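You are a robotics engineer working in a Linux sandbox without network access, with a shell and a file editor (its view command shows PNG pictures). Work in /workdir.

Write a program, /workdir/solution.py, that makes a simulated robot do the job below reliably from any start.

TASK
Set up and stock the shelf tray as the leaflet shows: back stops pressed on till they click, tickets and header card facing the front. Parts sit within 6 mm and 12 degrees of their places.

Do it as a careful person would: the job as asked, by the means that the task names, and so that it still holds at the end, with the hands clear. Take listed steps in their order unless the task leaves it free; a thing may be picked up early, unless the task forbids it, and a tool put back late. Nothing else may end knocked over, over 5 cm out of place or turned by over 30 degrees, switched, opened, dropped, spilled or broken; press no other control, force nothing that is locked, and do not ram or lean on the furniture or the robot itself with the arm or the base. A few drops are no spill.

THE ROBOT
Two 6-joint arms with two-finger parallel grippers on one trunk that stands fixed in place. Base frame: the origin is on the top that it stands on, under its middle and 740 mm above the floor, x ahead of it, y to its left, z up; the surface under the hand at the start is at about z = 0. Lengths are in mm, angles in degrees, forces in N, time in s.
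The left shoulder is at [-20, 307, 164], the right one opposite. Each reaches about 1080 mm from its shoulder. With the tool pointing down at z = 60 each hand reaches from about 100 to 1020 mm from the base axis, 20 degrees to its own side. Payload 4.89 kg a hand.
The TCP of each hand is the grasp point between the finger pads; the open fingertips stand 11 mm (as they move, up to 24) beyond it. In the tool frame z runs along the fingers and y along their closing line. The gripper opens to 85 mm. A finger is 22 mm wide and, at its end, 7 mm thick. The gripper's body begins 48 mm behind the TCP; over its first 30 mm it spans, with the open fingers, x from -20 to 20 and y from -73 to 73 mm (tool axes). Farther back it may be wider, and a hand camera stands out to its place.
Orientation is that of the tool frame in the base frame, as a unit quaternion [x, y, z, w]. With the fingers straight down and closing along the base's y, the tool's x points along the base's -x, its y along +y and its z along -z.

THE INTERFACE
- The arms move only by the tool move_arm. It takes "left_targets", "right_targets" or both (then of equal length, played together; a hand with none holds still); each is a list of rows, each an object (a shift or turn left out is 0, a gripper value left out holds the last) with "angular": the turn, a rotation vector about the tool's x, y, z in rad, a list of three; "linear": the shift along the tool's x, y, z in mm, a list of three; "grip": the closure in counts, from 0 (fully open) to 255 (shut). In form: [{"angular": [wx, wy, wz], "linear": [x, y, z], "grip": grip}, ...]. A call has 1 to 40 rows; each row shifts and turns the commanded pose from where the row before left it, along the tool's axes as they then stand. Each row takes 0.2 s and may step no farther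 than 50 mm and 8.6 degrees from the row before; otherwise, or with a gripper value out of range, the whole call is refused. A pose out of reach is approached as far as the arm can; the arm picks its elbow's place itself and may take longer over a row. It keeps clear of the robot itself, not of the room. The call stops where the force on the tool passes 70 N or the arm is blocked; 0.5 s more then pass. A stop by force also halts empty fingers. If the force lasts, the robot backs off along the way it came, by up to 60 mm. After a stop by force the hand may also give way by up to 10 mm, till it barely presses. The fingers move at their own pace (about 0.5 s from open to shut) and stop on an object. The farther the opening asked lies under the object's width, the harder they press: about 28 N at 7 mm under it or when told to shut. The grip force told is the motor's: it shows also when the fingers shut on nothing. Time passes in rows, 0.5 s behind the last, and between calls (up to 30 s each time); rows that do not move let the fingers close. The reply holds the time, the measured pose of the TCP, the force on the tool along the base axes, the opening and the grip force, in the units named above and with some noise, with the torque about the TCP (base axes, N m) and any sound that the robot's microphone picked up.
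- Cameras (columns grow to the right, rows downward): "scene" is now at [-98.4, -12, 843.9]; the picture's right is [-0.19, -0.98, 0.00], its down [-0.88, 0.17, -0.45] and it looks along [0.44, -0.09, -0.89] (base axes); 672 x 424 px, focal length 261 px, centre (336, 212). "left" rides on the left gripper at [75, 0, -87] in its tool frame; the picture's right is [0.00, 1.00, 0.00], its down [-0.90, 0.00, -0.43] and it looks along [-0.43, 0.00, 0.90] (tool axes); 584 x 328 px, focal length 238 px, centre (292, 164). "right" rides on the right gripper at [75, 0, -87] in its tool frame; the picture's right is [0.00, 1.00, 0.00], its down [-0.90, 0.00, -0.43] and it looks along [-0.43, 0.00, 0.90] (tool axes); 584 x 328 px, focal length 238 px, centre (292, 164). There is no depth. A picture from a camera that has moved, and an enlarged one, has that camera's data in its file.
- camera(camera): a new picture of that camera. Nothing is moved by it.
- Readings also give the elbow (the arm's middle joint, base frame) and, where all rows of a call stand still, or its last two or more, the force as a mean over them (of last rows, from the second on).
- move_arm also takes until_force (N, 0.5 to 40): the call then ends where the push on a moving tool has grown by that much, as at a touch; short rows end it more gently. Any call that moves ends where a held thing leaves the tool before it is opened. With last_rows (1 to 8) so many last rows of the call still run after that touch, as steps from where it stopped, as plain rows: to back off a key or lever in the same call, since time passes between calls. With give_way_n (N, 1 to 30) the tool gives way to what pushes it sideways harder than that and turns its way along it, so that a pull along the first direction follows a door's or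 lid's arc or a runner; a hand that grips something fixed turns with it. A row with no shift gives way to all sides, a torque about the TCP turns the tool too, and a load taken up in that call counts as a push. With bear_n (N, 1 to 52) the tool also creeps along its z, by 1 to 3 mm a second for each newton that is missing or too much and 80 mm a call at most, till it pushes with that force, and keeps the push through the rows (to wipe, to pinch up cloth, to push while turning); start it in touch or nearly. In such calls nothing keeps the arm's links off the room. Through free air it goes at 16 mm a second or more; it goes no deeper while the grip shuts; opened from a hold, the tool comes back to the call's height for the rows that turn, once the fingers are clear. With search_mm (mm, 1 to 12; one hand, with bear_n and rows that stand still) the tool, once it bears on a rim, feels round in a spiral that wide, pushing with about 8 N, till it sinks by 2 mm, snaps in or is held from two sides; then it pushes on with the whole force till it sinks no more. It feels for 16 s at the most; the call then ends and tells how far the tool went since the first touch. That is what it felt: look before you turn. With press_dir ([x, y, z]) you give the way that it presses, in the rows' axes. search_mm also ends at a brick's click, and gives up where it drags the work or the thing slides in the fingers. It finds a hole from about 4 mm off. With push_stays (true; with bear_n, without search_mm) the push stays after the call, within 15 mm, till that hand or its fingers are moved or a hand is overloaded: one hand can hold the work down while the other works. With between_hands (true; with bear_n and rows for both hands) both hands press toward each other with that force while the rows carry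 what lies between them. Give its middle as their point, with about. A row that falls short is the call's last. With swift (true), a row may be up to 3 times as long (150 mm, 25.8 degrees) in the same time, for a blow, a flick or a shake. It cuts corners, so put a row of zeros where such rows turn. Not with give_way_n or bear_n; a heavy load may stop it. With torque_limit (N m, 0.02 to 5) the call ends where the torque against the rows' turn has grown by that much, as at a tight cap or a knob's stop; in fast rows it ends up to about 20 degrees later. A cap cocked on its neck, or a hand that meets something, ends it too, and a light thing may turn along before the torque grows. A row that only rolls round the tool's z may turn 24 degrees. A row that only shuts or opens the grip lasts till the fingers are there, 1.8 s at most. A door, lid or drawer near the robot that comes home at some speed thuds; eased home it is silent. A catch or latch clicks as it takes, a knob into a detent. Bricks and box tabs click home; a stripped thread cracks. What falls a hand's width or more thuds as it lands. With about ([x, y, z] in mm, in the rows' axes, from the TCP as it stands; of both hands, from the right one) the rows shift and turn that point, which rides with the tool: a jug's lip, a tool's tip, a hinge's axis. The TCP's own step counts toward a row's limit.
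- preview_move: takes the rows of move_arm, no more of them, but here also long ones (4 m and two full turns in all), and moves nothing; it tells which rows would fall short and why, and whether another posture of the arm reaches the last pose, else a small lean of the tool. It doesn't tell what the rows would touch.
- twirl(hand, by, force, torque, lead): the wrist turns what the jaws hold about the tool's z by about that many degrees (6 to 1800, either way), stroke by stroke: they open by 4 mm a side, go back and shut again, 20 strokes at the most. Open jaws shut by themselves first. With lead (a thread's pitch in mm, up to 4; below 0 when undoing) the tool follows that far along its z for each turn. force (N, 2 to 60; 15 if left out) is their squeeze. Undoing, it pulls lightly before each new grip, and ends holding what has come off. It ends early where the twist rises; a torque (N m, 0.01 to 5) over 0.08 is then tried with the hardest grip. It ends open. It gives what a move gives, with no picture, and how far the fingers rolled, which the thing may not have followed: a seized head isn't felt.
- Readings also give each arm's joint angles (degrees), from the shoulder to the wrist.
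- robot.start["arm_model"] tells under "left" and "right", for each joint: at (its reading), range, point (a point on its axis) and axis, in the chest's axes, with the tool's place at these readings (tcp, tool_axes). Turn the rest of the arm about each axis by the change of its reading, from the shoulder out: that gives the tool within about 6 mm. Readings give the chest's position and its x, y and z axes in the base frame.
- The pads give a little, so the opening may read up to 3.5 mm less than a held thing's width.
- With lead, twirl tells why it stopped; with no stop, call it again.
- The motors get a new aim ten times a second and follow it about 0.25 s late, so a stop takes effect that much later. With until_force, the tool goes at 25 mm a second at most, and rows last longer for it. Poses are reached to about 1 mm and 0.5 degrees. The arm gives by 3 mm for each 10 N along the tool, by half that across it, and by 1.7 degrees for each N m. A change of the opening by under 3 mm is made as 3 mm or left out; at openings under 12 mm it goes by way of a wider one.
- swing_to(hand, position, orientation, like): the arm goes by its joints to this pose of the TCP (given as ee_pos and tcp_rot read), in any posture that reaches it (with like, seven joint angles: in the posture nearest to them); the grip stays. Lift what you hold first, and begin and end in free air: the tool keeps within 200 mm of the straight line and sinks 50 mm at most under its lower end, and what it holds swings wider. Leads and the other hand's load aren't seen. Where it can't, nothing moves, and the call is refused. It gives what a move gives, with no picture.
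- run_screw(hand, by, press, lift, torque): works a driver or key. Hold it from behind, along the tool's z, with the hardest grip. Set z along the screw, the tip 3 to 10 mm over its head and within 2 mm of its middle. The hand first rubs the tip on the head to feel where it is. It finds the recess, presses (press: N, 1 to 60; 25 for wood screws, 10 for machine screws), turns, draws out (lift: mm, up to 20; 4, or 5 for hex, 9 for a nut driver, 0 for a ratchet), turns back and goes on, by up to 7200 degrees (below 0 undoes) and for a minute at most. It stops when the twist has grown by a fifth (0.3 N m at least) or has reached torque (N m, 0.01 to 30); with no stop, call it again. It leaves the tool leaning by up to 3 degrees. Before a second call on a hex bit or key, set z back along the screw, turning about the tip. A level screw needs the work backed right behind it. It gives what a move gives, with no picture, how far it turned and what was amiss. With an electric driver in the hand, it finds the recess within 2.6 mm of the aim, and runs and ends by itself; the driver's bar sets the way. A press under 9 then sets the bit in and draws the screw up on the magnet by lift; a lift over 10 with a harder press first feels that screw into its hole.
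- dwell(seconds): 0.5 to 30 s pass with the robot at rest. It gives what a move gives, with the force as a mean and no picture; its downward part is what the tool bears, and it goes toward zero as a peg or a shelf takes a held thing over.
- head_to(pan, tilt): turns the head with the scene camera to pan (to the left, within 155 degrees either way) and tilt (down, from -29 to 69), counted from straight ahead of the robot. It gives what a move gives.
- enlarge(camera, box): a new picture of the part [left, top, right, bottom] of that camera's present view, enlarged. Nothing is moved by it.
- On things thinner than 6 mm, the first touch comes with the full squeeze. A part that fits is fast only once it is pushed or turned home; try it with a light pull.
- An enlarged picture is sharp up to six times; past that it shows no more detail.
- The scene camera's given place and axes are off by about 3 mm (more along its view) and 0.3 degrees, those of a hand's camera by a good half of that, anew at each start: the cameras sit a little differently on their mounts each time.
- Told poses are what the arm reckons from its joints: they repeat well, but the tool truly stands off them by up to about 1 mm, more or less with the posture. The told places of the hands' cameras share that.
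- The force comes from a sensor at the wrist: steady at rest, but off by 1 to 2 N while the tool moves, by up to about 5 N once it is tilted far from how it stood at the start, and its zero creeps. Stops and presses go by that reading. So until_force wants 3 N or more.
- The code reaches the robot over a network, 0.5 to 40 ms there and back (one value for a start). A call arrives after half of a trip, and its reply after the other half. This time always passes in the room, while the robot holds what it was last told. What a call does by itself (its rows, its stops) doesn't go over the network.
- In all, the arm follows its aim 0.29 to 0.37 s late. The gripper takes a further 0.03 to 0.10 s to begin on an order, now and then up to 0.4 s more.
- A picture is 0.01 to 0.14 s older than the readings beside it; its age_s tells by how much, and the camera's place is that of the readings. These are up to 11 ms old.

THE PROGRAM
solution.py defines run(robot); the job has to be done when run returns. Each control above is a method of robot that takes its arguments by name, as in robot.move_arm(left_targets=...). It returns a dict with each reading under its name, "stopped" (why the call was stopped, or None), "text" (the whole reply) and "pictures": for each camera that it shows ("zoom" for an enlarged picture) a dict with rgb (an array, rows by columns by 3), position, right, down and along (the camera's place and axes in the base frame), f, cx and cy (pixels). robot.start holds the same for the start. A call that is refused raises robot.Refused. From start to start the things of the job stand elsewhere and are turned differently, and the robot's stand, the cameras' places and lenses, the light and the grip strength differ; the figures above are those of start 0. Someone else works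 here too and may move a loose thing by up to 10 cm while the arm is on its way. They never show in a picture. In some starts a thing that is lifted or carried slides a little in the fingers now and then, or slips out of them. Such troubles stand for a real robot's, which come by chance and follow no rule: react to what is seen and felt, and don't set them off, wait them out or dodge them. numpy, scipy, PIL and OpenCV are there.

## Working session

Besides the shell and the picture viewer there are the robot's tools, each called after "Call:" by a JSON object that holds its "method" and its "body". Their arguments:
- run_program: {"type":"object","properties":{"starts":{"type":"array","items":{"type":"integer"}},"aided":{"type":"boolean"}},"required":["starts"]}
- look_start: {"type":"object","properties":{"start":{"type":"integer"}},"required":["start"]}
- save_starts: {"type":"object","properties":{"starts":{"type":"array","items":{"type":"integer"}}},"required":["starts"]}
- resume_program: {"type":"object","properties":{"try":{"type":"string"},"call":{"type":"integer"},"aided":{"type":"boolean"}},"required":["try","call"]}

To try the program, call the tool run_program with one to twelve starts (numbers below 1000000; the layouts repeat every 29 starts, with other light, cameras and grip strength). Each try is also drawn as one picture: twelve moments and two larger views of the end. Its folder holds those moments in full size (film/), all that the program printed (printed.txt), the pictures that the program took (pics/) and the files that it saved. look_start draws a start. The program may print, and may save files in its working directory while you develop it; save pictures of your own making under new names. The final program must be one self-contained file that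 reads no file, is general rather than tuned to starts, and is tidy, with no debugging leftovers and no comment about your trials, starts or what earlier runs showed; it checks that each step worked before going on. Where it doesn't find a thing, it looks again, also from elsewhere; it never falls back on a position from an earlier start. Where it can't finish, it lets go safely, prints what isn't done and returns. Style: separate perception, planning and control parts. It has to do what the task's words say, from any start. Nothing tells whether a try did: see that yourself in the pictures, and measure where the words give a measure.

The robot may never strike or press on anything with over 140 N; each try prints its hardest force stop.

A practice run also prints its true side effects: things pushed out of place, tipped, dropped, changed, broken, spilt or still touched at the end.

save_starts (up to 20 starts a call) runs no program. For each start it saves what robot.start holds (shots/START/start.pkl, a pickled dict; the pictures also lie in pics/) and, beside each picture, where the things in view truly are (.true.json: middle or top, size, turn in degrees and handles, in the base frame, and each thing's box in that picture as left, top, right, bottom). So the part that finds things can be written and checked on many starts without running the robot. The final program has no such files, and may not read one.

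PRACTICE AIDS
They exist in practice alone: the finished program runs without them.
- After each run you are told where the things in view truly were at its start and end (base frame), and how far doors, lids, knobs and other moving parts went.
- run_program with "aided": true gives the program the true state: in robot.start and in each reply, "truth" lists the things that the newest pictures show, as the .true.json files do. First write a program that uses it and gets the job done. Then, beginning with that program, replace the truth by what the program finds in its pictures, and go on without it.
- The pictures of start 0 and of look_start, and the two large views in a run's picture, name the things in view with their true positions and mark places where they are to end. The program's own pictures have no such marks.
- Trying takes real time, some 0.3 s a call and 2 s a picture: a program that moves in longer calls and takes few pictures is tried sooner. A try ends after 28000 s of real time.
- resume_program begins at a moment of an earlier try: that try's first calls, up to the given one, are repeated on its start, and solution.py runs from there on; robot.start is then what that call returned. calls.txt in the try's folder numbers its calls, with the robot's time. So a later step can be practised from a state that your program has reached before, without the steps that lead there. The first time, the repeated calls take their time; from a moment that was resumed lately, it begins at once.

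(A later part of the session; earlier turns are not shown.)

Call:
{"method": "run_program", "body": {"starts": [22,51], "aided": true}}

```text
start 22: the program ran to its end; ended at 90 s after 61 calls; force stops 0; side effects: none; picture: runs/013_start22/film.png
truly, at the start (base frame, mm): shelf tray plate middle [328.0, 0.0, 18.0], turned -90.0 degrees; lane divider middle [219.0, 194.0, 36.0], turned 8.0 degrees; lane divider middle [215.0, 228.0, 36.0], turned 8.0 degrees; lane divider middle [210.0, 262.0, 36.0], turned 8.0 degrees; lane divider middle [205.0, 295.0, 36.0], turned 8.0 degrees; front fence middle [472.0, -1.0, 26.0], turned -93.0 degrees; header card middle [452.0, -274.0, 73.0], turned -91.0 degrees; mini liner carton middle [323.0, -209.0, 44.0], turned 52.0 degrees; cotton swab carton middle [306.0, -459.0, 44.0], turned -46.0 degrees; green price ticket middle [188.0, -135.0, 24.0], turned -92.0 degrees; fabric plaster carton middle [556.0, -229.0, 44.0], turned 152.0 degrees; red price ticket middle [186.0, -210.0, 24.0], turned -92.0 degrees; back stop middle [332.0, 303.0, 36.0], turned -63.0 degrees; back stop middle [388.0, 415.0, 8.0], turned 28.0 degrees; back stop middle [555.0, 369.0, 8.0], turned -117.0 degrees; shelf tray leaflet middle [627.0, 79.0, 133.0], turned -88.0 degrees
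truly, at the end (base frame, mm): shelf tray plate middle [328.0, 0.0, 18.0], turned -90.0 degrees; lane divider middle [219.0, 194.0, 36.0], turned 8.0 degrees; lane divider middle [215.0, 228.0, 36.0], turned 8.0 degrees; lane divider middle [210.0, 262.0, 36.0], turned 8.0 degrees; lane divider middle [205.0, 295.0, 36.0], turned 8.0 degrees; front fence middle [472.0, -1.0, 26.0], turned -93.0 degrees; header card middle [452.0, -274.0, 73.0], turned -91.0 degrees; mini liner carton middle [323.0, -209.0, 44.0], turned 52.0 degrees; cotton swab carton middle [306.0, -459.0, 44.0], turned -46.0 degrees; green price ticket middle [188.0, -135.0, 24.0], turned -92.0 degrees; fabric plaster carton middle [556.0, -229.0, 44.0], turned 152.0 degrees; red price ticket middle [186.0, -210.0, 24.0], turned -92.0 degrees; back stop middle [332.0, 303.0, 36.0], turned -63.0 degrees; back stop middle [388.0, 415.0, 8.0], turned 28.0 degrees; back stop middle [555.0, 369.0, 8.0], turned -117.0 degrees; fence holder middle [472.0, -1.0, 10.0], turned -93.0 degrees
 ] [0.2 0.1 0.7] [0.23 0.23 0.11] [ 31.   -9.1 120.1 110.8  90.1  31.1]
small rest 0 dt 0.8 [332.1 100.  200. ] [-0.1  0.1  0.7] [0.23 0.11 0.11] [ 31.   -9.1 120.1 110.8  90.1  31.1]
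small rest 0 dt 0.9 [331.8 100.  200. ] [0.2 0.1 0.7] [0.23 0.11 0.11] [ 31.   -9.1 120.1 110.8  90.1  31.1]
small rest 0 dt 0.8 [331.5 100.  200. ] [-0.7  0.4  0.7] [0.23 0.11 0.11] [ 31.1  -9.2 120.2 110.8  90.1  31.2]
small rest 0 dt 0.8 [331.2 100.  200. ] [-0.4  0.4  0.7] [0.23 0.11 0.11] [ 31.1  -9.2 120.2 110.8  90.1  31.2]
small rest 0 dt 0.9 [330.9 100.  200. ] [-0.1  0.4  0.7] [0.23 0.11 0.11] [ 31.1  -9.2 120.2 110.8  90.1  31.2]
small rest 0 dt 0.8 [330.6 100.  200. ] [0.2 0.4 0.7] [0.23 0.11 0.11] [ 31.1  -9.2 120.2 110.8  90.1  31.2]
small rest 0 dt 0.9 [330.3 100.  200. ] [-0.4  0.5  0.7] [0.23 0.11 0.11] [ 31.2  -9.3 120.3 110.8  90.1  31.3]
small rest 0 dt 0.8 [330. 100. 200.] [0.  0.5 0.7] [0.23 0.11 0.11] [ 31.2  -9.3 120.3 110.8  90.1  31.2]
small rest 0 dt 0.8 [330.  100.3 200. ] [0.  0.2 0.7] [0.23 0.11 0.11] [ 31.2  -9.3 120.3 110.8  90.1  31.2]
small rest 0 dt 0.9 [330.  100.6 200. ] [-0.1  0.8  0.7] [0.23 0.11 0.11] [ 31.   -9.4 120.4 110.7  90.1  31.1]
small rest 0 dt 0.8 [330.  100.9 200. ] [-0.1  0.5  0.6] [0.23 0.11 0.11] [ 31.1  -9.4 120.4 110.7  90.1  31.1]
small rest 0 dt 0.9 [330.  101.2 200. ] [-0.1  0.2  0.6] [0.23 0.11 0.11] [ 31.1  -9.4 120.4 110.7  90.1  31.1]
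small rest 0 dt 0.8 [330.  101.5 200. ] [0.1 0.6 1. ] [0.23 0.11 0.11] [ 30.9  -9.5 120.5 110.7  90.1  31. ]
small rest 0 dt 0.8 [330.  101.8 200. ] [0.1 0.2 0.9] [0.23 0.11 0.11] [ 30.9  -9.5 120.5 110.7  90.1  31. ]
small rest 0 dt 0.9 [330.  102.1 200. ] [0.1 0.  0.9] [0.23 0.11 0.11] [ 30.9  -9.5 120.5 110.7  90.1  31. ]
small rest 0 dt 0.8 [330.  101.8 200. ] [0.1 0.3 0.9] [0.23 0.11 0.11] [ 30.9  -9.5 120.5 110.7  90.1  31. ]
small rest 0 dt 0.9 [330.  101.5 200. ] [0.1 0.6 0.9] [0.23 0.11 0.11] [ 30.9  -9.5 120.5 110.7  90.1  31. ]
small rest 0 dt 0.8 [330.  101.2 200. ] [-0.1  0.2  0.6] [0.23 0.11 0.11] [ 31.1  -9.4 120.4 110.7  90.1  31.1]
small rest 0 dt 0.9 [330.  100.9 200. ] [-0.1  0.6  0.6] [0.23 0.11 0.11] [ 31.1  -9.4 120.4 110.8  90.1  31.1]
small rest 0 dt 0.8 [330.  100.6 200. ] [-0.1  0.9  0.6] [0.23 0.11 0.11] [ 31.1  -9.4 120.4 110.8  90.1  31.1]
small rest 0 dt 0.8 [330.  100.3 200. ] [-0.1  1.1  0.6] [0.23 0.11 0.11] [ 31.1  -9.4 120.4 110.8  90.1  31.1]
small rest 0 dt 0.9 [330. 100. 200.] [0.  0.3 0.5] [0.23 0.11 0.11] [ 31.2  -9.3 120.3 110.8  90.1  31.3]

start 51: the program ran to its end; ended at 92 s after 61 calls; force stops 0; side effects: none; picture: runs/013_start51/film.png
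truly, at the start (base frame, mm): shelf tray plate middle [328.0, 0.0, 18.0], turned -90.0 degrees; lane divider middle [219.0, 194.0, 36.0], turned 8.0 degrees; lane divider middle [215.0, 228.0, 36.0], turned 8.0 degrees; lane divider middle [210.0, 262.0, 36.0], turned 8.0 degrees; lane divider middle [205.0, 295.0, 36.0], turned 8.0 degrees; front fence middle [472.0, -1.0, 26.0], turned -93.0 degrees; header card middle [452.0, -274.0, 73.0], turned -91.0 degrees; mini liner carton middle [323.0, -210.0, 44.0], turned 52.0 degrees; purple price ticket middle [183.0, -285.0, 24.0], turned -92.0 degrees; cotton swab carton middle [306.0, -459.0, 44.0], turned -46.0 degrees; green price ticket middle [188.0, -135.0, 24.0], turned -92.0 degrees; fabric plaster carton middle [556.0, -229.0, 44.0], turned 152.0 degrees; red price ticket middle [186.0, -210.0, 24.0], turned -92.0 degrees; back stop middle [332.0, 303.0, 36.0], turned -63.0 degrees; back stop middle [388.0, 415.0, 8.0], turned 28.0 degrees; back stop middle [555.0, 369.0, 8.0], turned -117.0 degrees
truly, at the end (base frame, mm): shelf tray plate middle [328.0, 0.0, 18.0], turned -90.0 degrees; lane divider middle [219.0, 194.0, 36.0], turned 8.0 degrees; lane divider middle [215.0, 228.0, 36.0], turned 8.0 degrees; lane divider middle [210.0, 262.0, 36.0], turned 8.0 degrees; lane divider middle [205.0, 295.0, 36.0], turned 8.0 degrees; front fence middle [472.0, -1.0, 26.0], turned -93.0 degrees; header card middle [452.0, -274.0, 73.0], turned -91.0 degrees; mini liner carton middle [323.0, -210.0, 44.0], turned 52.0 degrees; purple price ticket middle [183.0, -285.0, 24.0], turned -92.0 degrees; cotton swab carton middle [306.0, -459.0, 44.0], turned -46.0 degrees; green price ticket middle [188.0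, -135.0, 24.0], turned -92.0 degrees; fabric plaster carton middle [556.0, -229.0, 44.0], turned 152.0 degrees; red price ticket middle [186.0, -210.0, 24.0], turned -92.0 degrees; back stop middle [332.0, 303.0, 36.0], turned -63.0 degrees; back stop middle [388.0, 415.0, 8.0], turned 28.0 degrees; back stop middle [555.0, 369.0, 8.0], turned -117.0 degrees
.11 0.  ] [ 31.   -9.2 120.2 110.9  89.9  31. ]
small rest 0 dt 0.8 [332.1 100.  200. ] [-0.6  0.3  0.9] [0.   0.11 0.  ] [ 31.   -9.2 120.2 110.9  89.9  31. ]
small rest 0 dt 0.9 [331.8 100.  200. ] [-0.3  0.3  0.9] [0.   0.11 0.  ] [ 31.   -9.2 120.2 110.9  89.9  31. ]
small rest 0 dt 0.9 [331.5 100.  200. ] [-0.   0.3  0.9] [0.   0.11 0.  ] [ 31.   -9.2 120.2 110.9  89.9  31. ]
small rest 0 dt 0.9 [331.2 100.  200. ] [0.3 0.3 0.9] [0.   0.11 0.  ] [ 31.   -9.2 120.2 110.9  89.9  31. ]
small rest 0 dt 0.8 [330.9 100.  200. ] [-0.6  0.3  0.9] [0.   0.11 0.  ] [ 31.1  -9.4 120.3 110.9  89.9  31.1]
small rest 0 dt 0.9 [330.6 100.  200. ] [-0.2  0.3  0.8] [0.   0.11 0.  ] [ 31.1  -9.3 120.3 110.9  89.9  31. ]
small rest 0 dt 0.9 [330.3 100.  200. ] [0.1 0.3 0.9] [0.   0.11 0.  ] [ 31.1  -9.3 120.3 110.9  89.9  31. ]
small rest 0 dt 0.8 [330. 100. 200.] [-0.8  0.3  0.7] [0.   0.11 0.  ] [ 31.1  -9.5 120.4 110.9  89.9  31.1]
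small rest 0 dt 0.9 [330.  100.3 200. ] [-0.8  0.1  0.7] [0.   0.11 0.  ] [ 31.1  -9.5 120.4 110.8  89.9  31.1]
small rest 0 dt 0.9 [330.  100.6 200. ] [-0.3  0.7  0.6] [0.   0.11 0.  ] [ 31.   -9.6 120.5 110.8  89.9  31. ]
small rest 0 dt 0.8 [330.  100.9 200. ] [-0.3  0.4  0.6] [0.   0.11 0.  ] [ 31.   -9.6 120.5 110.8  89.9  31. ]
small rest 0 dt 0.9 [330.  101.2 200. ] [-0.3  0.1  0.6] [0.   0.11 0.  ] [ 31.   -9.6 120.5 110.8  89.9  31. ]
small rest 0 dt 0.9 [330.  101.5 200. ] [-0.3  1.   0.7] [0.   0.11 0.  ] [ 30.8  -9.7 120.6 110.8  89.9  30.8]
small rest 0 dt 0.8 [330.  101.8 200. ] [-0.3  0.7  0.6] [0.   0.11 0.  ] [ 30.9  -9.7 120.6 110.8  89.9  30.8]
small rest 0 dt 0.9 [330.  102.1 200. ] [-0.3  0.4  0.6] [0.   0.11 0.  ] [ 30.9  -9.7 120.6 110.8  89.9  30.8]
small rest 0 dt 0.9 [330.  101.8 200. ] [-0.3  0.7  0.6] [0.   0.11 0.  ] [ 30.9  -9.7 120.6 110.8  89.9  30.8]
small rest 0 dt 0.9 [330.  101.5 200. ] [-0.3  1.   0.6] [0.   0.11 0.  ] [ 30.9  -9.7 120.6 110.8  89.9  30.8]
small rest 0 dt 0.8 [330.  101.2 200. ] [-0.3  1.3  0.6] [0.   0.11 0.  ] [ 30.9  -9.7 120.6 110.8  89.9  30.8]
small rest 0 dt 0.9 [330.  100.9 200. ] [-0.3  0.5  0.7] [0.   0.11 0.  ] [ 31.   -9.5 120.5 110.8  89.9  31. ]
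small rest 0 dt 0.9 [330.  100.6 200. ] [-0.3  0.8  0.7] [0.   0.11 0.  ] [ 31.   -9.6 120.5 110.8  89.9  31. ]
small rest 0 dt 0.8 [330.  100.3 200. ] [-0.3  1.1  0.7] [0.   0.11 0.  ] [ 31.   -9.6 120.5 110.8  89.9  31. ]
small rest 0 dt 0.9 [330. 100. 200.] [-0.6  0.4  0.7] [0.   0.11 0.  ] [ 31.1  -9.4 120.4 110.9  89.9  31.1]
```

```bash
cd /workdir; ls runs | tail -3; cat runs/013*/printed.txt | cut -c1-140; ls -la --time-style=full-iso runs/013* runs/014* | grep -E "printed|solution|film.png"
```

```text
012_start22
013_start22
013_start51
far rest 0 dt 3.5 [352.4 282.7 211.5] [-0.16  0.04 -0.13] [-0.  0. -0.] [  0.6 -26.1 129.7 103.6  90.   81.4]
 still rest 0 dt 0.8 [352.4 282.7 211.5] [-0.06  0.04 -0.23] [-0.  0. -0.] [  0.7 -26.1 129.7 103.6  90.   81.4]
 down rest 0 dt 1.7 [352.4 282.7 181.5] [ 0.14 -0.06  0.07] [-0.  0. -0.] [  0.7 -24.6 133.5 108.8  90.   81.4]
 slow rest 0 dt 2.0 [352.4 282.7 166.5] [-0.16 -0.06 -0.13] [ 0.01  0.16 -0.  ] [  0.7 -23.6 135.3 111.6  90.   81.4]
far rest 1 dt 4.1 [312.4  98.2 266.2] [ 0.13  0.04 -0.22] [-0.24 -0.08 -0.09] [ 32.7 -13.6 113.8 100.3  89.9  16.2]
 still rest 0 dt 0.8 [312.4  98.2 266.2] [ 0.13  0.04 -0.22] [-0.24 -0.08 -0.09] [ 32.7 -13.6 113.8 100.3  89.9  16.3]
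 down rest 0 dt 1.6 [312.4  98.2 236.2] [ 0.53  0.14 -0.42] [-0.24 -0.08 -0.09] [ 32.7 -12.6 117.6 105.1  89.9  16.3]
 slow rest 0 dt 2.1 [312.4  98.2 221.2] [ 0.13  0.04 -0.02] [-0.24 -0.08 -0.09] [ 32.7 -12.  119.3 107.5  89.9  16.3]
far rest 2 dt 2.2 [359.9 -40.4 260.3] [-0.32  0.15  0.12] [-0.12  0.11 -0.21] [ 42.8   6.6  95.7 102.4  89.9  49.4]
 still rest 0 dt 0.9 [359.9 -40.4 260.3] [-0.32  0.15  0.12] [-0.11 -0.01 -0.21] [ 42.8   6.6  95.7 102.4  89.9  49.4]
 down rest 0 dt 1.6 [359.9 -40.4 230.3] [-0.42  0.25  0.12] [-0.12  0.11 -0.21] [ 42.8   7.7  99.  106.7  89.9  49.4]
 slow rest 0 dt 2.0 [359.9 -40.4 215.3] [-0.52  0.15  0.12] [-0.11 -0.01 -0.21] [ 42.8   8.3 100.6 109.   89.9  49.4]
far rest 0 dt 2.5 [315.9 226.  224.3] [ 0.25 -0.45  0.14] [-0.34  0.03  0.22] [ 12.3 -27.  128.2 101.3  89.7   4.1]
 still rest 0 dt 0.8 [315.9 226.  224.3] [ 0.25 -0.45  0.14] [-0.23  0.02  0.22] [ 12.4 -27.  128.2 101.3  89.8   4.2]
 down rest 0 dt 1.7 [315.9 226.  194.3] [-0.15 -0.25 -0.16] [-0.23  0.02  0.22] [ 12.4 -25.7 132.1 106.4  89.8   4.2]
 slow rest 0 dt 2.0 [315.9 226.  179.3] [ 0.35 -0.25  0.64] [-0.23  0.02  0.22] [ 12.4 -24.9 133.9 109.   89.8   4.2]
far rest 1 dt 2.2 [276.8  91.1 216.3] [-0.91  0.21 -0.28] [0.04 0.11 0.07] [ 36.7 -14.1 121.6 107.4  89.9  -6.1]
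 still rest 0 dt 0.9 [276.8  91.1 216.3] [-0.81  0.41 -0.28] [-0.02  0.26  0.07] [ 36.6 -14.1 121.6 107.4  89.8  -6.1]
 down rest 0 dt 1.6 [276.8  91.1 186.3] [-0.31  0.01  0.02] [-0.02  0.26  0.07] [ 36.6 -12.4 125.  112.4  89.9  -6.1]
 slow rest 0 dt 2.1 [276.8  91.1 171.3] [-0.21  0.21  0.32] [-0.02  0.26  0.07] [ 36.6 -11.4 126.6 115.   89.9  -6. ]
far rest 2 dt 5.2 [400.1  48.1 238.8] [0.13 0.06 0.98] [-0.08  0.08 -0.1 ] [ 32.    1.2 104.7 105.7  89.8 118.5]
 still rest 0 dt 0.9 [400.1  48.1 238.8] [0.13 0.06 0.98] [-0.08  0.08 -0.1 ] [ 32.    1.2 104.7 105.7  89.8 118.5]
 down rest 0 dt 1.6 [400.1  48.1 208.8] [0.03 0.16 0.68] [-0.07  0.25 -0.1 ] [ 32.    2.5 107.9 110.4  89.8 118.5]
 slow rest 0 dt 2.1 [400.1  48.1 193.8] [0.03 0.16 0.58] [-0.07  0.25 -0.1 ] [ 32.    3.3 109.5 112.7  89.8 118.5]
far rest 0 dt 4.8 [442.3 203.7 243.3] [0.37 0.22 1.  ] [-0.18  0.19 -0.08] [ 11.5  -8.2 112.7 104.3  89.7 -28.7]
 still rest 0 dt 0.8 [442.3 203.7 243.3] [0.27 0.12 1.1 ] [-0.18  0.19 -0.08] [ 11.6  -8.2 112.7 104.3  89.7 -28.7]
 down rest 0 dt 1.7 [442.3 203.7 213.3] [0.07 0.22 0.2 ] [-0.18  0.19 -0.08] [ 11.6  -6.9 116.3 109.2  89.7 -28.7]
 slow rest 0 dt 2.0 [442.3 203.7 198.3] [0.17 0.12 0.7 ] [-0.18  0.19 -0.08] [ 11.6  -6.1 117.9 111.6  89.7 -28.7]
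far rest 1 dt 2.3 [282.1 289.5 241.3] [0.27 0.63 0.11] [0.07 0.09 0.08] [ -1.  -39.8 130.8  91.1  90.1 -70.1]
 still rest 0 dt 0.8 [282.1 289.5 241.3] [0.27 0.63 0.11] [0.07 0.09 0.08] [ -0.9 -39.7 130.8  91.   90.1 -70. ]
 down rest 0 dt 1.7 [282.1 289.5 211.3] [-0.23  0.43  0.91] [0.07 0.09 0.08] [ -0.9 -39.5 135.   95.5  90.1 -70. ]
 slow rest 0 dt 2.0 [282.1 289.5 196.3] [0.07 0.63 0.91] [0.07 0.09 0.08] [ -0.9 -39.1 137.1  98.   90.1 -70. ]
 rest 2 dt 3.4 [330. 100. 200.] [0.  0.4 0.8] [0.23 0.11 0.11] [ 31.2  -9.3 120.2 110.7  90.1  31.3]
small rest 0 dt 0.9 [330.3 100.  200. ] [-0.3  0.5  0.9] [0.23 0.11 0.11] [ 31.2  -9.3 120.3 110.7  90.1  31.2]
small rest 0 dt 0.8 [330.6 100.  200. ] [-0.6  0.5  0.8] [0.23 0.11 0.11] [ 31.2  -9.3 120.3 110.7  90.1  31.2]
small rest 0 dt 0.9 [330.9 100.  200. ] [-0.   0.2  1. ] [0.23 0.23 0.11] [ 31.1  -9.2 120.2 110.8  90.1  31.2]
small rest 0 dt 0.8 [331.2 100.  200. ] [-0.3  0.2  1. ] [0.23 0.11 0.11] [ 31.1  -9.2 120.2 110.8  90.1  31.2]
small rest 0 dt 0.8 [331.5 100.  200. ] [-0.6  0.2  1. ] [0.23 0.11 0.11] [ 31.1  -9.2 120.2 110.8  90.1  31.2]
small rest 0 dt 0.9 [331.8 100.  200. ] [0.2 0.1 0.7] [0.23 0.23 0.11] [ 31.   -9.1 120.1 110.8  90.1  31.1]
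small rest 0 dt 0.8 [332.1 100.  200. ] [-0.1  0.1  0.7] [0.23 0.11 0.11] [ 31.   -9.1 120.1 110.8  90.1  31.1]
small rest 0 dt 0.9 [331.8 100.  200. ] [0.2 0.1 0.7] [0.23 0.11 0.11] [ 31.   -9.1 120.1 110.8  90.1  31.1]
small rest 0 dt 0.8 [331.5 100.  200. ] [-0.7  0.4  0.7] [0.23 0.11 0.11] [ 31.1  -9.2 120.2 110.8  90.1  31.2]
small rest 0 dt 0.8 [331.2 100.  200. ] [-0.4  0.4  0.7] [0.23 0.11 0.11] [ 31.1  -9.2 120.2 110.8  90.1  31.2]
small rest 0 dt 0.9 [330.9 100.  200. ] [-0.1  0.4  0.7] [0.23 0.11 0.11] [ 31.1  -9.2 120.2 110.8  90.1  31.2]
small rest 0 dt 0.8 [330.6 100.  200. ] [0.2 0.4 0.7] [0.23 0.11 0.11] [ 31.1  -9.2 120.2 110.8  90.1  31.2]
small rest 0 dt 0.9 [330.3 100.  200. ] [-0.4  0.5  0.7] [0.23 0.11 0.11] [ 31.2  -9.3 120.3 110.8  90.1  31.3]
small rest 0 dt 0.8 [330. 100. 200.] [0.  0.5 0.7] [0.23 0.11 0.11] [ 31.2  -9.3 120.3 110.8  90.1  31.2]
small rest 0 dt 0.8 [330.  100.3 200. ] [0.  0.2 0.7] [0.23 0.11 0.11] [ 31.2  -9.3 120.3 110.8  90.1  31.2]
small rest 0 dt 0.9 [330.  100.6 200. ] [-0.1  0.8  0.7] [0.23 0.11 0.11] [ 31.   -9.4 120.4 110.7  90.1  31.1]
small rest 0 dt 0.8 [330.  100.9 200. ] [-0.1  0.5  0.6] [0.23 0.11 0.11] [ 31.1  -9.4 120.4 110.7  90.1  31.1]
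small rest 0 dt 0.9 [330.  101.2 200. ] [-0.1  0.2  0.6] [0.23 0.11 0.11] [ 31.1  -9.4 120.4 110.7  90.1  31.1]
small rest 0 dt 0.8 [330.  101.5 200. ] [0.1 0.6 1. ] [0.23 0.11 0.11] [ 30.9  -9.5 120.5 110.7  90.1  31. ]
small rest 0 dt 0.8 [330.  101.8 200. ] [0.1 0.2 0.9] [0.23 0.11 0.11] [ 30.9  -9.5 120.5 110.7  90.1  31. ]
small rest 0 dt 0.9 [330.  102.1 200. ] [0.1 0.  0.9] [0.23 0.11 0.11] [ 30.9  -9.5 120.5 110.7  90.1  31. ]
small rest 0 dt 0.8 [330.  101.8 200. ] [0.1 0.3 0.9] [0.23 0.11 0.11] [ 30.9  -9.5 120.5 110.7  90.1  31. ]
small rest 0 dt 0.9 [330.  101.5 200. ] [0.1 0.6 0.9] [0.23 0.11 0.11] [ 30.9  -9.5 120.5 110.7  90.1  31. ]
small rest 0 dt 0.8 [330.  101.2 200. ] [-0.1  0.2  0.6] [0.23 0.11 0.11] [ 31.1  -9.4 120.4 110.7  90.1  31.1]
small rest 0 dt 0.9 [330.  100.9 200. ] [-0.1  0.6  0.6] [0.23 0.11 0.11] [ 31.1  -9.4 120.4 110.8  90.1  31.1]
small rest 0 dt 0.8 [330.  100.6 200. ] [-0.1  0.9  0.6] [0.23 0.11 0.11] [ 31.1  -9.4 120.4 110.8  90.1  31.1]
small rest 0 dt 0.8 [330.  100.3 200. ] [-0.1  1.1  0.6] [0.23 0.11 0.11] [ 31.1  -9.4 120.4 110.8  90.1  31.1]
small rest 0 dt 0.9 [330. 100. 200.] [0.  0.3 0.5] [0.23 0.11 0.11] [ 31.2  -9.3 120.3 110.8  90.1  31.3]
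far rest 0 dt 3.5 [352.4 282.7 211.5] [-0.06 -0.16 -0.23] [-0.19 -0.31 -0.09] [  0.6 -26.3 129.9 103.8  89.9  81.2]
 still rest 0 dt 0.9 [352.4 282.7 211.5] [-0.26 -0.26 -0.23] [-0.17 -0.15 -0.16] [  0.6 -26.3 129.9 103.8  89.9  81.2]
 down rest 0 dt 1.6 [352.4 282.7 181.5] [-0.06 -0.06  0.47] [-0.17 -0.15 -0.16] [  0.6 -24.8 133.6 109.   89.9  81.2]
 slow rest 0 dt 2.1 [352.4 282.7 166.5] [-0.36 -0.56  0.17] [-0.17 -0.15 -0.16] [  0.6 -23.8 135.4 111.8  89.9  81.2]
far rest 1 dt 4.1 [312.4  98.2 266.2] [0.03 0.04 0.18] [ 0.08 -0.24  0.13] [ 32.8 -13.6 113.7 100.3  90.1  16.6]
 still rest 0 dt 0.9 [312.4  98.2 266.2] [0.03 0.14 0.08] [ 0.08 -0.24  0.13] [ 32.8 -13.6 113.8 100.3  90.1  16.6]
 down rest 0 dt 1.6 [312.4  98.2 236.2] [-0.17  0.14 -0.42] [ 0.08 -0.24  0.13] [ 32.8 -12.6 117.6 105.1  90.1  16.6]
 slow rest 0 dt 2.1 [312.4  98.2 221.2] [-0.17  0.14  0.08] [ 0.08 -0.24  0.13] [ 32.8 -12.  119.3 107.5  90.1  16.6]
far rest 2 dt 2.3 [359.9 -40.4 260.3] [-0.12  0.45  0.12] [-0.12  0.11 -0.21] [ 42.7   6.7  95.7 102.4  89.8  49.3]
 still rest 0 dt 0.9 [359.9 -40.4 260.3] [-0.12  0.45  0.12] [-0.12  0.11 -0.21] [ 42.7   6.7  95.7 102.4  89.8  49.3]
 down rest 0 dt 1.6 [359.9 -40.4 230.3] [0.18 0.35 0.02] [-0.12  0.11 -0.21] [ 42.7   7.7  99.  106.7  89.8  49.3]
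 slow rest 0 dt 2.1 [359.9 -40.4 215.3] [-0.12  0.55 -0.48] [-0.12  0.11 -0.21] [ 42.7   8.3 100.7 109.   89.8  49.3]
far rest 0 dt 2.5 [315.9 226.  224.3] [-0.15  0.15 -0.26] [-0.24 -0.1  -0.12] [ 12.4 -27.1 128.4 101.4  89.8   3.8]
 still rest 0 dt 0.9 [315.9 226.  224.3] [ 0.05  0.05 -0.16] [-0.12 -0.11 -0.12] [ 12.5 -27.  128.3 101.4  89.9   4. ]
 down rest 0 dt 1.6 [315.9 226.  194.3] [-0.05 -0.15 -0.26] [-0.12 -0.11 -0.12] [ 12.5 -25.7 132.2 106.5  89.9   4. ]
 slow rest 0 dt 2.1 [315.9 226.  179.3] [ 0.25 -0.25 -0.06] [-0.12 -0.11 -0.12] [ 12.5 -24.8 134.  109.2  89.9   4. ]
far rest 1 dt 2.3 [276.8  91.1 216.3] [-0.91  0.61 -0.08] [-0.26 -0.02  0.07] [ 36.7 -14.4 121.9 107.7  89.9  -5.9]
 still rest 0 dt 0.8 [276.8  91.1 216.3] [-0.81  0.71 -0.08] [-0.15 -0.06  0.22] [ 36.7 -14.4 121.9 107.7  89.9  -5.9]
 down rest 0 dt 1.7 [276.8  91.1 186.3] [-0.21  0.11  0.02] [-0.15 -0.06  0.22] [ 36.6 -12.6 125.2 112.8  89.9  -6. ]
 slow rest 0 dt 2.1 [276.8  91.1 171.3] [-0.21  0.21  0.32] [-0.15 -0.06  0.22] [ 36.6 -11.6 126.8 115.5  89.9  -6. ]
far rest 2 dt 5.3 [400.1  48.1 238.8] [0.13 0.16 0.58] [0.17 0.16 0.06] [ 32.1   1.3 104.5 105.6  90.1 118.7]
 still rest 0 dt 0.8 [400.1  48.1 238.8] [0.13 0.16 0.68] [0.17 0.16 0.06] [ 32.1   1.3 104.5 105.6  90.1 118.7]
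 down rest 0 dt 1.7 [400.1  48.1 208.8] [-0.37  0.36  0.98] [0.17 0.16 0.06] [ 32.2   2.5 107.8 110.1  90.1 118.7]
 slow rest 0 dt 2.1 [400.1  48.1 193.8] [0.03 0.36 0.38] [0.17 0.16 0.06] [ 32.1   3.4 109.4 112.5  90.1 118.7]
far rest 0 dt 4.9 [442.3 203.7 243.3] [-0.53  0.22  0.4 ] [ 0.22 -0.08  0.03] [ 11.8  -8.3 112.9 104.6  90.2 -28.3]
 still rest 0 dt 0.8 [442.3 203.7 243.3] [-0.53  0.22  0.5 ] [ 0.22 -0.08  0.03] [ 11.9  -8.3 112.9 104.6  90.2 -28.2]
 down rest 0 dt 1.7 [442.3 203.7 213.3] [-0.23  0.32  1.2 ] [ 0.22 -0.08  0.03] [ 11.9  -7.  116.2 109.2  90.2 -28.2]
 slow rest 0 dt 2.1 [442.3 203.7 198.3] [-0.23  0.42  0.4 ] [ 0.22 -0.08  0.03] [ 11.8  -6.1 118.  111.8  90.2 -28.2]
far rest 1 dt 2.2 [282.1 289.5 241.3] [-0.23  0.73  0.41] [-0.16 -0.03 -0.08] [ -1.3 -40.  130.9  90.9  89.8 -70.5]
 still rest 0 dt 0.9 [282.1 289.5 241.3] [-0.13  0.73  0.41] [-0.09  0.07 -0.08] [ -1.3 -39.9 130.8  90.9  89.9 -70.4]
 down rest 0 dt 1.7 [282.1 289.5 211.3] [0.07 0.93 1.01] [-0.09  0.07 -0.08] [ -1.3 -39.6 135.   95.4  89.9 -70.4]
 slow rest 0 dt 2.1 [282.1 289.5 196.3] [0.27 0.73 0.21] [-0.07 -0.09 -0.08] [ -1.3 -39.2 137.2  98.   89.9 -70.4]
 rest 2 dt 3.4 [330. 100. 200.] [-0.5  0.4  0.9] [0.   0.11 0.  ] [ 31.1  -9.5 120.4 110.8  89.9  31.1]
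small rest 0 dt 0.9 [330.3 100.  200. ] [-0.8  0.5  1. ] [0.   0.11 0.  ] [ 31.1  -9.5 120.4 110.8  89.9  31.1]
small rest 0 dt 0.9 [330.6 100.  200. ] [-0.3  0.1  1. ] [0.   0.11 0.  ] [ 31.1  -9.3 120.3 110.8  89.9  31. ]
small rest 0 dt 0.9 [330.9 100.  200. ] [-0.6  0.1  1. ] [0.   0.11 0.  ] [ 31.1  -9.4 120.3 110.8  89.9  31. ]
small rest 0 dt 0.8 [331.2 100.  200. ] [-0.9  0.1  1. ] [0.   0.11 0.  ] [ 31.1  -9.4 120.3 110.8  89.9  31. ]
small rest 0 dt 0.9 [331.5 100.  200. ] [-0.   0.3  0.8] [0.   0.11 0.  ] [ 31.   -9.2 120.2 110.9  89.9  31. ]
small rest 0 dt 0.9 [331.8 100.  200. ] [-0.3  0.3  0.9] [0.   0.11 0.  ] [ 31.   -9.2 120.2 110.9  89.9  31. ]
small rest 0 dt 0.8 [332.1 100.  200. ] [-0.6  0.3  0.9] [0.   0.11 0.  ] [ 31.   -9.2 120.2 110.9  89.9  31. ]
small rest 0 dt 0.9 [331.8 100.  200. ] [-0.3  0.3  0.9] [0.   0.11 0.  ] [ 31.   -9.2 120.2 110.9  89.9  31. ]
small rest 0 dt 0.9 [331.5 100.  200. ] [-0.   0.3  0.9] [0.   0.11 0.  ] [ 31.   -9.2 120.2 110.9  89.9  31. ]
small rest 0 dt 0.9 [331.2 100.  200. ] [0.3 0.3 0.9] [0.   0.11 0.  ] [ 31.   -9.2 120.2 110.9  89.9  31. ]
small rest 0 dt 0.8 [330.9 100.  200. ] [-0.6  0.3  0.9] [0.   0.11 0.  ] [ 31.1  -9.4 120.3 110.9  89.9  31.1]
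small rest 0 dt 0.9 [330.6 100.  200. ] [-0.2  0.3  0.8] [0.   0.11 0.  ] [ 31.1  -9.3 120.3 110.9  89.9  31. ]
small rest 0 dt 0.9 [330.3 100.  200. ] [0.1 0.3 0.9] [0.   0.11 0.  ] [ 31.1  -9.3 120.3 110.9  89.9  31. ]
small rest 0 dt 0.8 [330. 100. 200.] [-0.8  0.3  0.7] [0.   0.11 0.  ] [ 31.1  -9.5 120.4 110.9  89.9  31.1]
small rest 0 dt 0.9 [330.  100.3 200. ] [-0.8  0.1  0.7] [0.   0.11 0.  ] [ 31.1  -9.5 120.4 110.8  89.9  31.1]
small rest 0 dt 0.9 [330.  100.6 200. ] [-0.3  0.7  0.6] [0.   0.11 0.  ] [ 31.   -9.6 120.5 110.8  89.9  31. ]
small rest 0 dt 0.8 [330.  100.9 200. ] [-0.3  0.4  0.6] [0.   0.11 0.  ] [ 31.   -9.6 120.5 110.8  89.9  31. ]
small rest 0 dt 0.9 [330.  101.2 200. ] [-0.3  0.1  0.6] [0.   0.11 0.  ] [ 31.   -9.6 120.5 110.8  89.9  31. ]
small rest 0 dt 0.9 [330.  101.5 200. ] [-0.3  1.   0.7] [0.   0.11 0.  ] [ 30.8  -9.7 120.6 110.8  89.9  30.8]
small rest 0 dt 0.8 [330.  101.8 200. ] [-0.3  0.7  0.6] [0.   0.11 0.  ] [ 30.9  -9.7 120.6 110.8  89.9  30.8]
small rest 0 dt 0.9 [330.  102.1 200. ] [-0.3  0.4  0.6] [0.   0.11 0.  ] [ 30.9  -9.7 120.6 110.8  89.9  30.8]
small rest 0 dt 0.9 [330.  101.8 200. ] [-0.3  0.7  0.6] [0.   0.11 0.  ] [ 30.9  -9.7 120.6 110.8  89.9  30.8]
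small rest 0 dt 0.9 [330.  101.5 200. ] [-0.3  1.   0.6] [0.   0.11 0.  ] [ 30.9  -9.7 120.6 110.8  89.9  30.8]
small rest 0 dt 0.8 [330.  101.2 200. ] [-0.3  1.3  0.6] [0.   0.11 0.  ] [ 30.9  -9.7 120.6 110.8  89.9  30.8]
small rest 0 dt 0.9 [330.  100.9 200. ] [-0.3  0.5  0.7] [0.   0.11 0.  ] [ 31.   -9.5 120.5 110.8  89.9  31. ]
small rest 0 dt 0.9 [330.  100.6 200. ] [-0.3  0.8  0.7] [0.   0.11 0.  ] [ 31.   -9.6 120.5 110.8  89.9  31. ]
small rest 0 dt 0.8 [330.  100.3 200. ] [-0.3  1.1  0.7] [0.   0.11 0.  ] [ 31.   -9.6 120.5 110.8  89.9  31. ]
small rest 0 dt 0.9 [330. 100. 200.] [-0.6  0.4  0.7] [0.   0.11 0.  ] [ 31.1  -9.4 120.4 110.9  89.9  31.1]
-rw-r--r--  1 agent agent 1560695 1970-01-01 00:00:00.000000000 +0000 film.png
-rw-r--r--  1 agent agent    6900 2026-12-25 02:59:58.984123544 +0000 printed.txt
-rw-r--r--  1 agent agent   53676 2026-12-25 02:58:35.136726187 +0000 solution.py
-rw-r--r--  1 agent agent 1464603 1970-01-01 00:00:00.000000000 +0000 film.png
-rw-r--r--  1 agent agent    6960 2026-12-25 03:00:00.813475353 +0000 printed.txt
-rw-r--r--  1 agent agent   53676 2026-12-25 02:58:35.373126250 +0000 solution.pyls: cannot access 'runs/014*': No such file or directory
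```

```bash
cd /workdir; ls dev dev/src runs; wc -l dev/src/*.py
```

```text
dev:
build.sh
diag.py
dims.py
e1.py
e2.py
e3.py
e4.py
e5.py
e6.py
e7.py
feas.py
hook_log.py
hook_truth.py
lib.py
ortho.py
p.sh
show.py
src
t2.py
t3.py
t4.py
t5.py
t6.py
t7.py
t_plate.py
xlib.py

dev/src:
a_geometry.py
b_kit.py
b_world.py
c_body.py
d_fit.py
f_plan.py
g_control.py
h_job.py

runs:
002_start1
004_start1
005_start22
006_start22
007_start22
008_start22
009_start22
010_start22
011_start22
012_start22
013_start22
013_start51
  173 dev/src/a_geometry.py
   80 dev/src/b_kit.py
   58 dev/src/b_world.py
  136 dev/src/c_body.py
  185 dev/src/d_fit.py
  279 dev/src/f_plan.py
  121 dev/src/g_control.py
  143 dev/src/h_job.py
 1175 total
```

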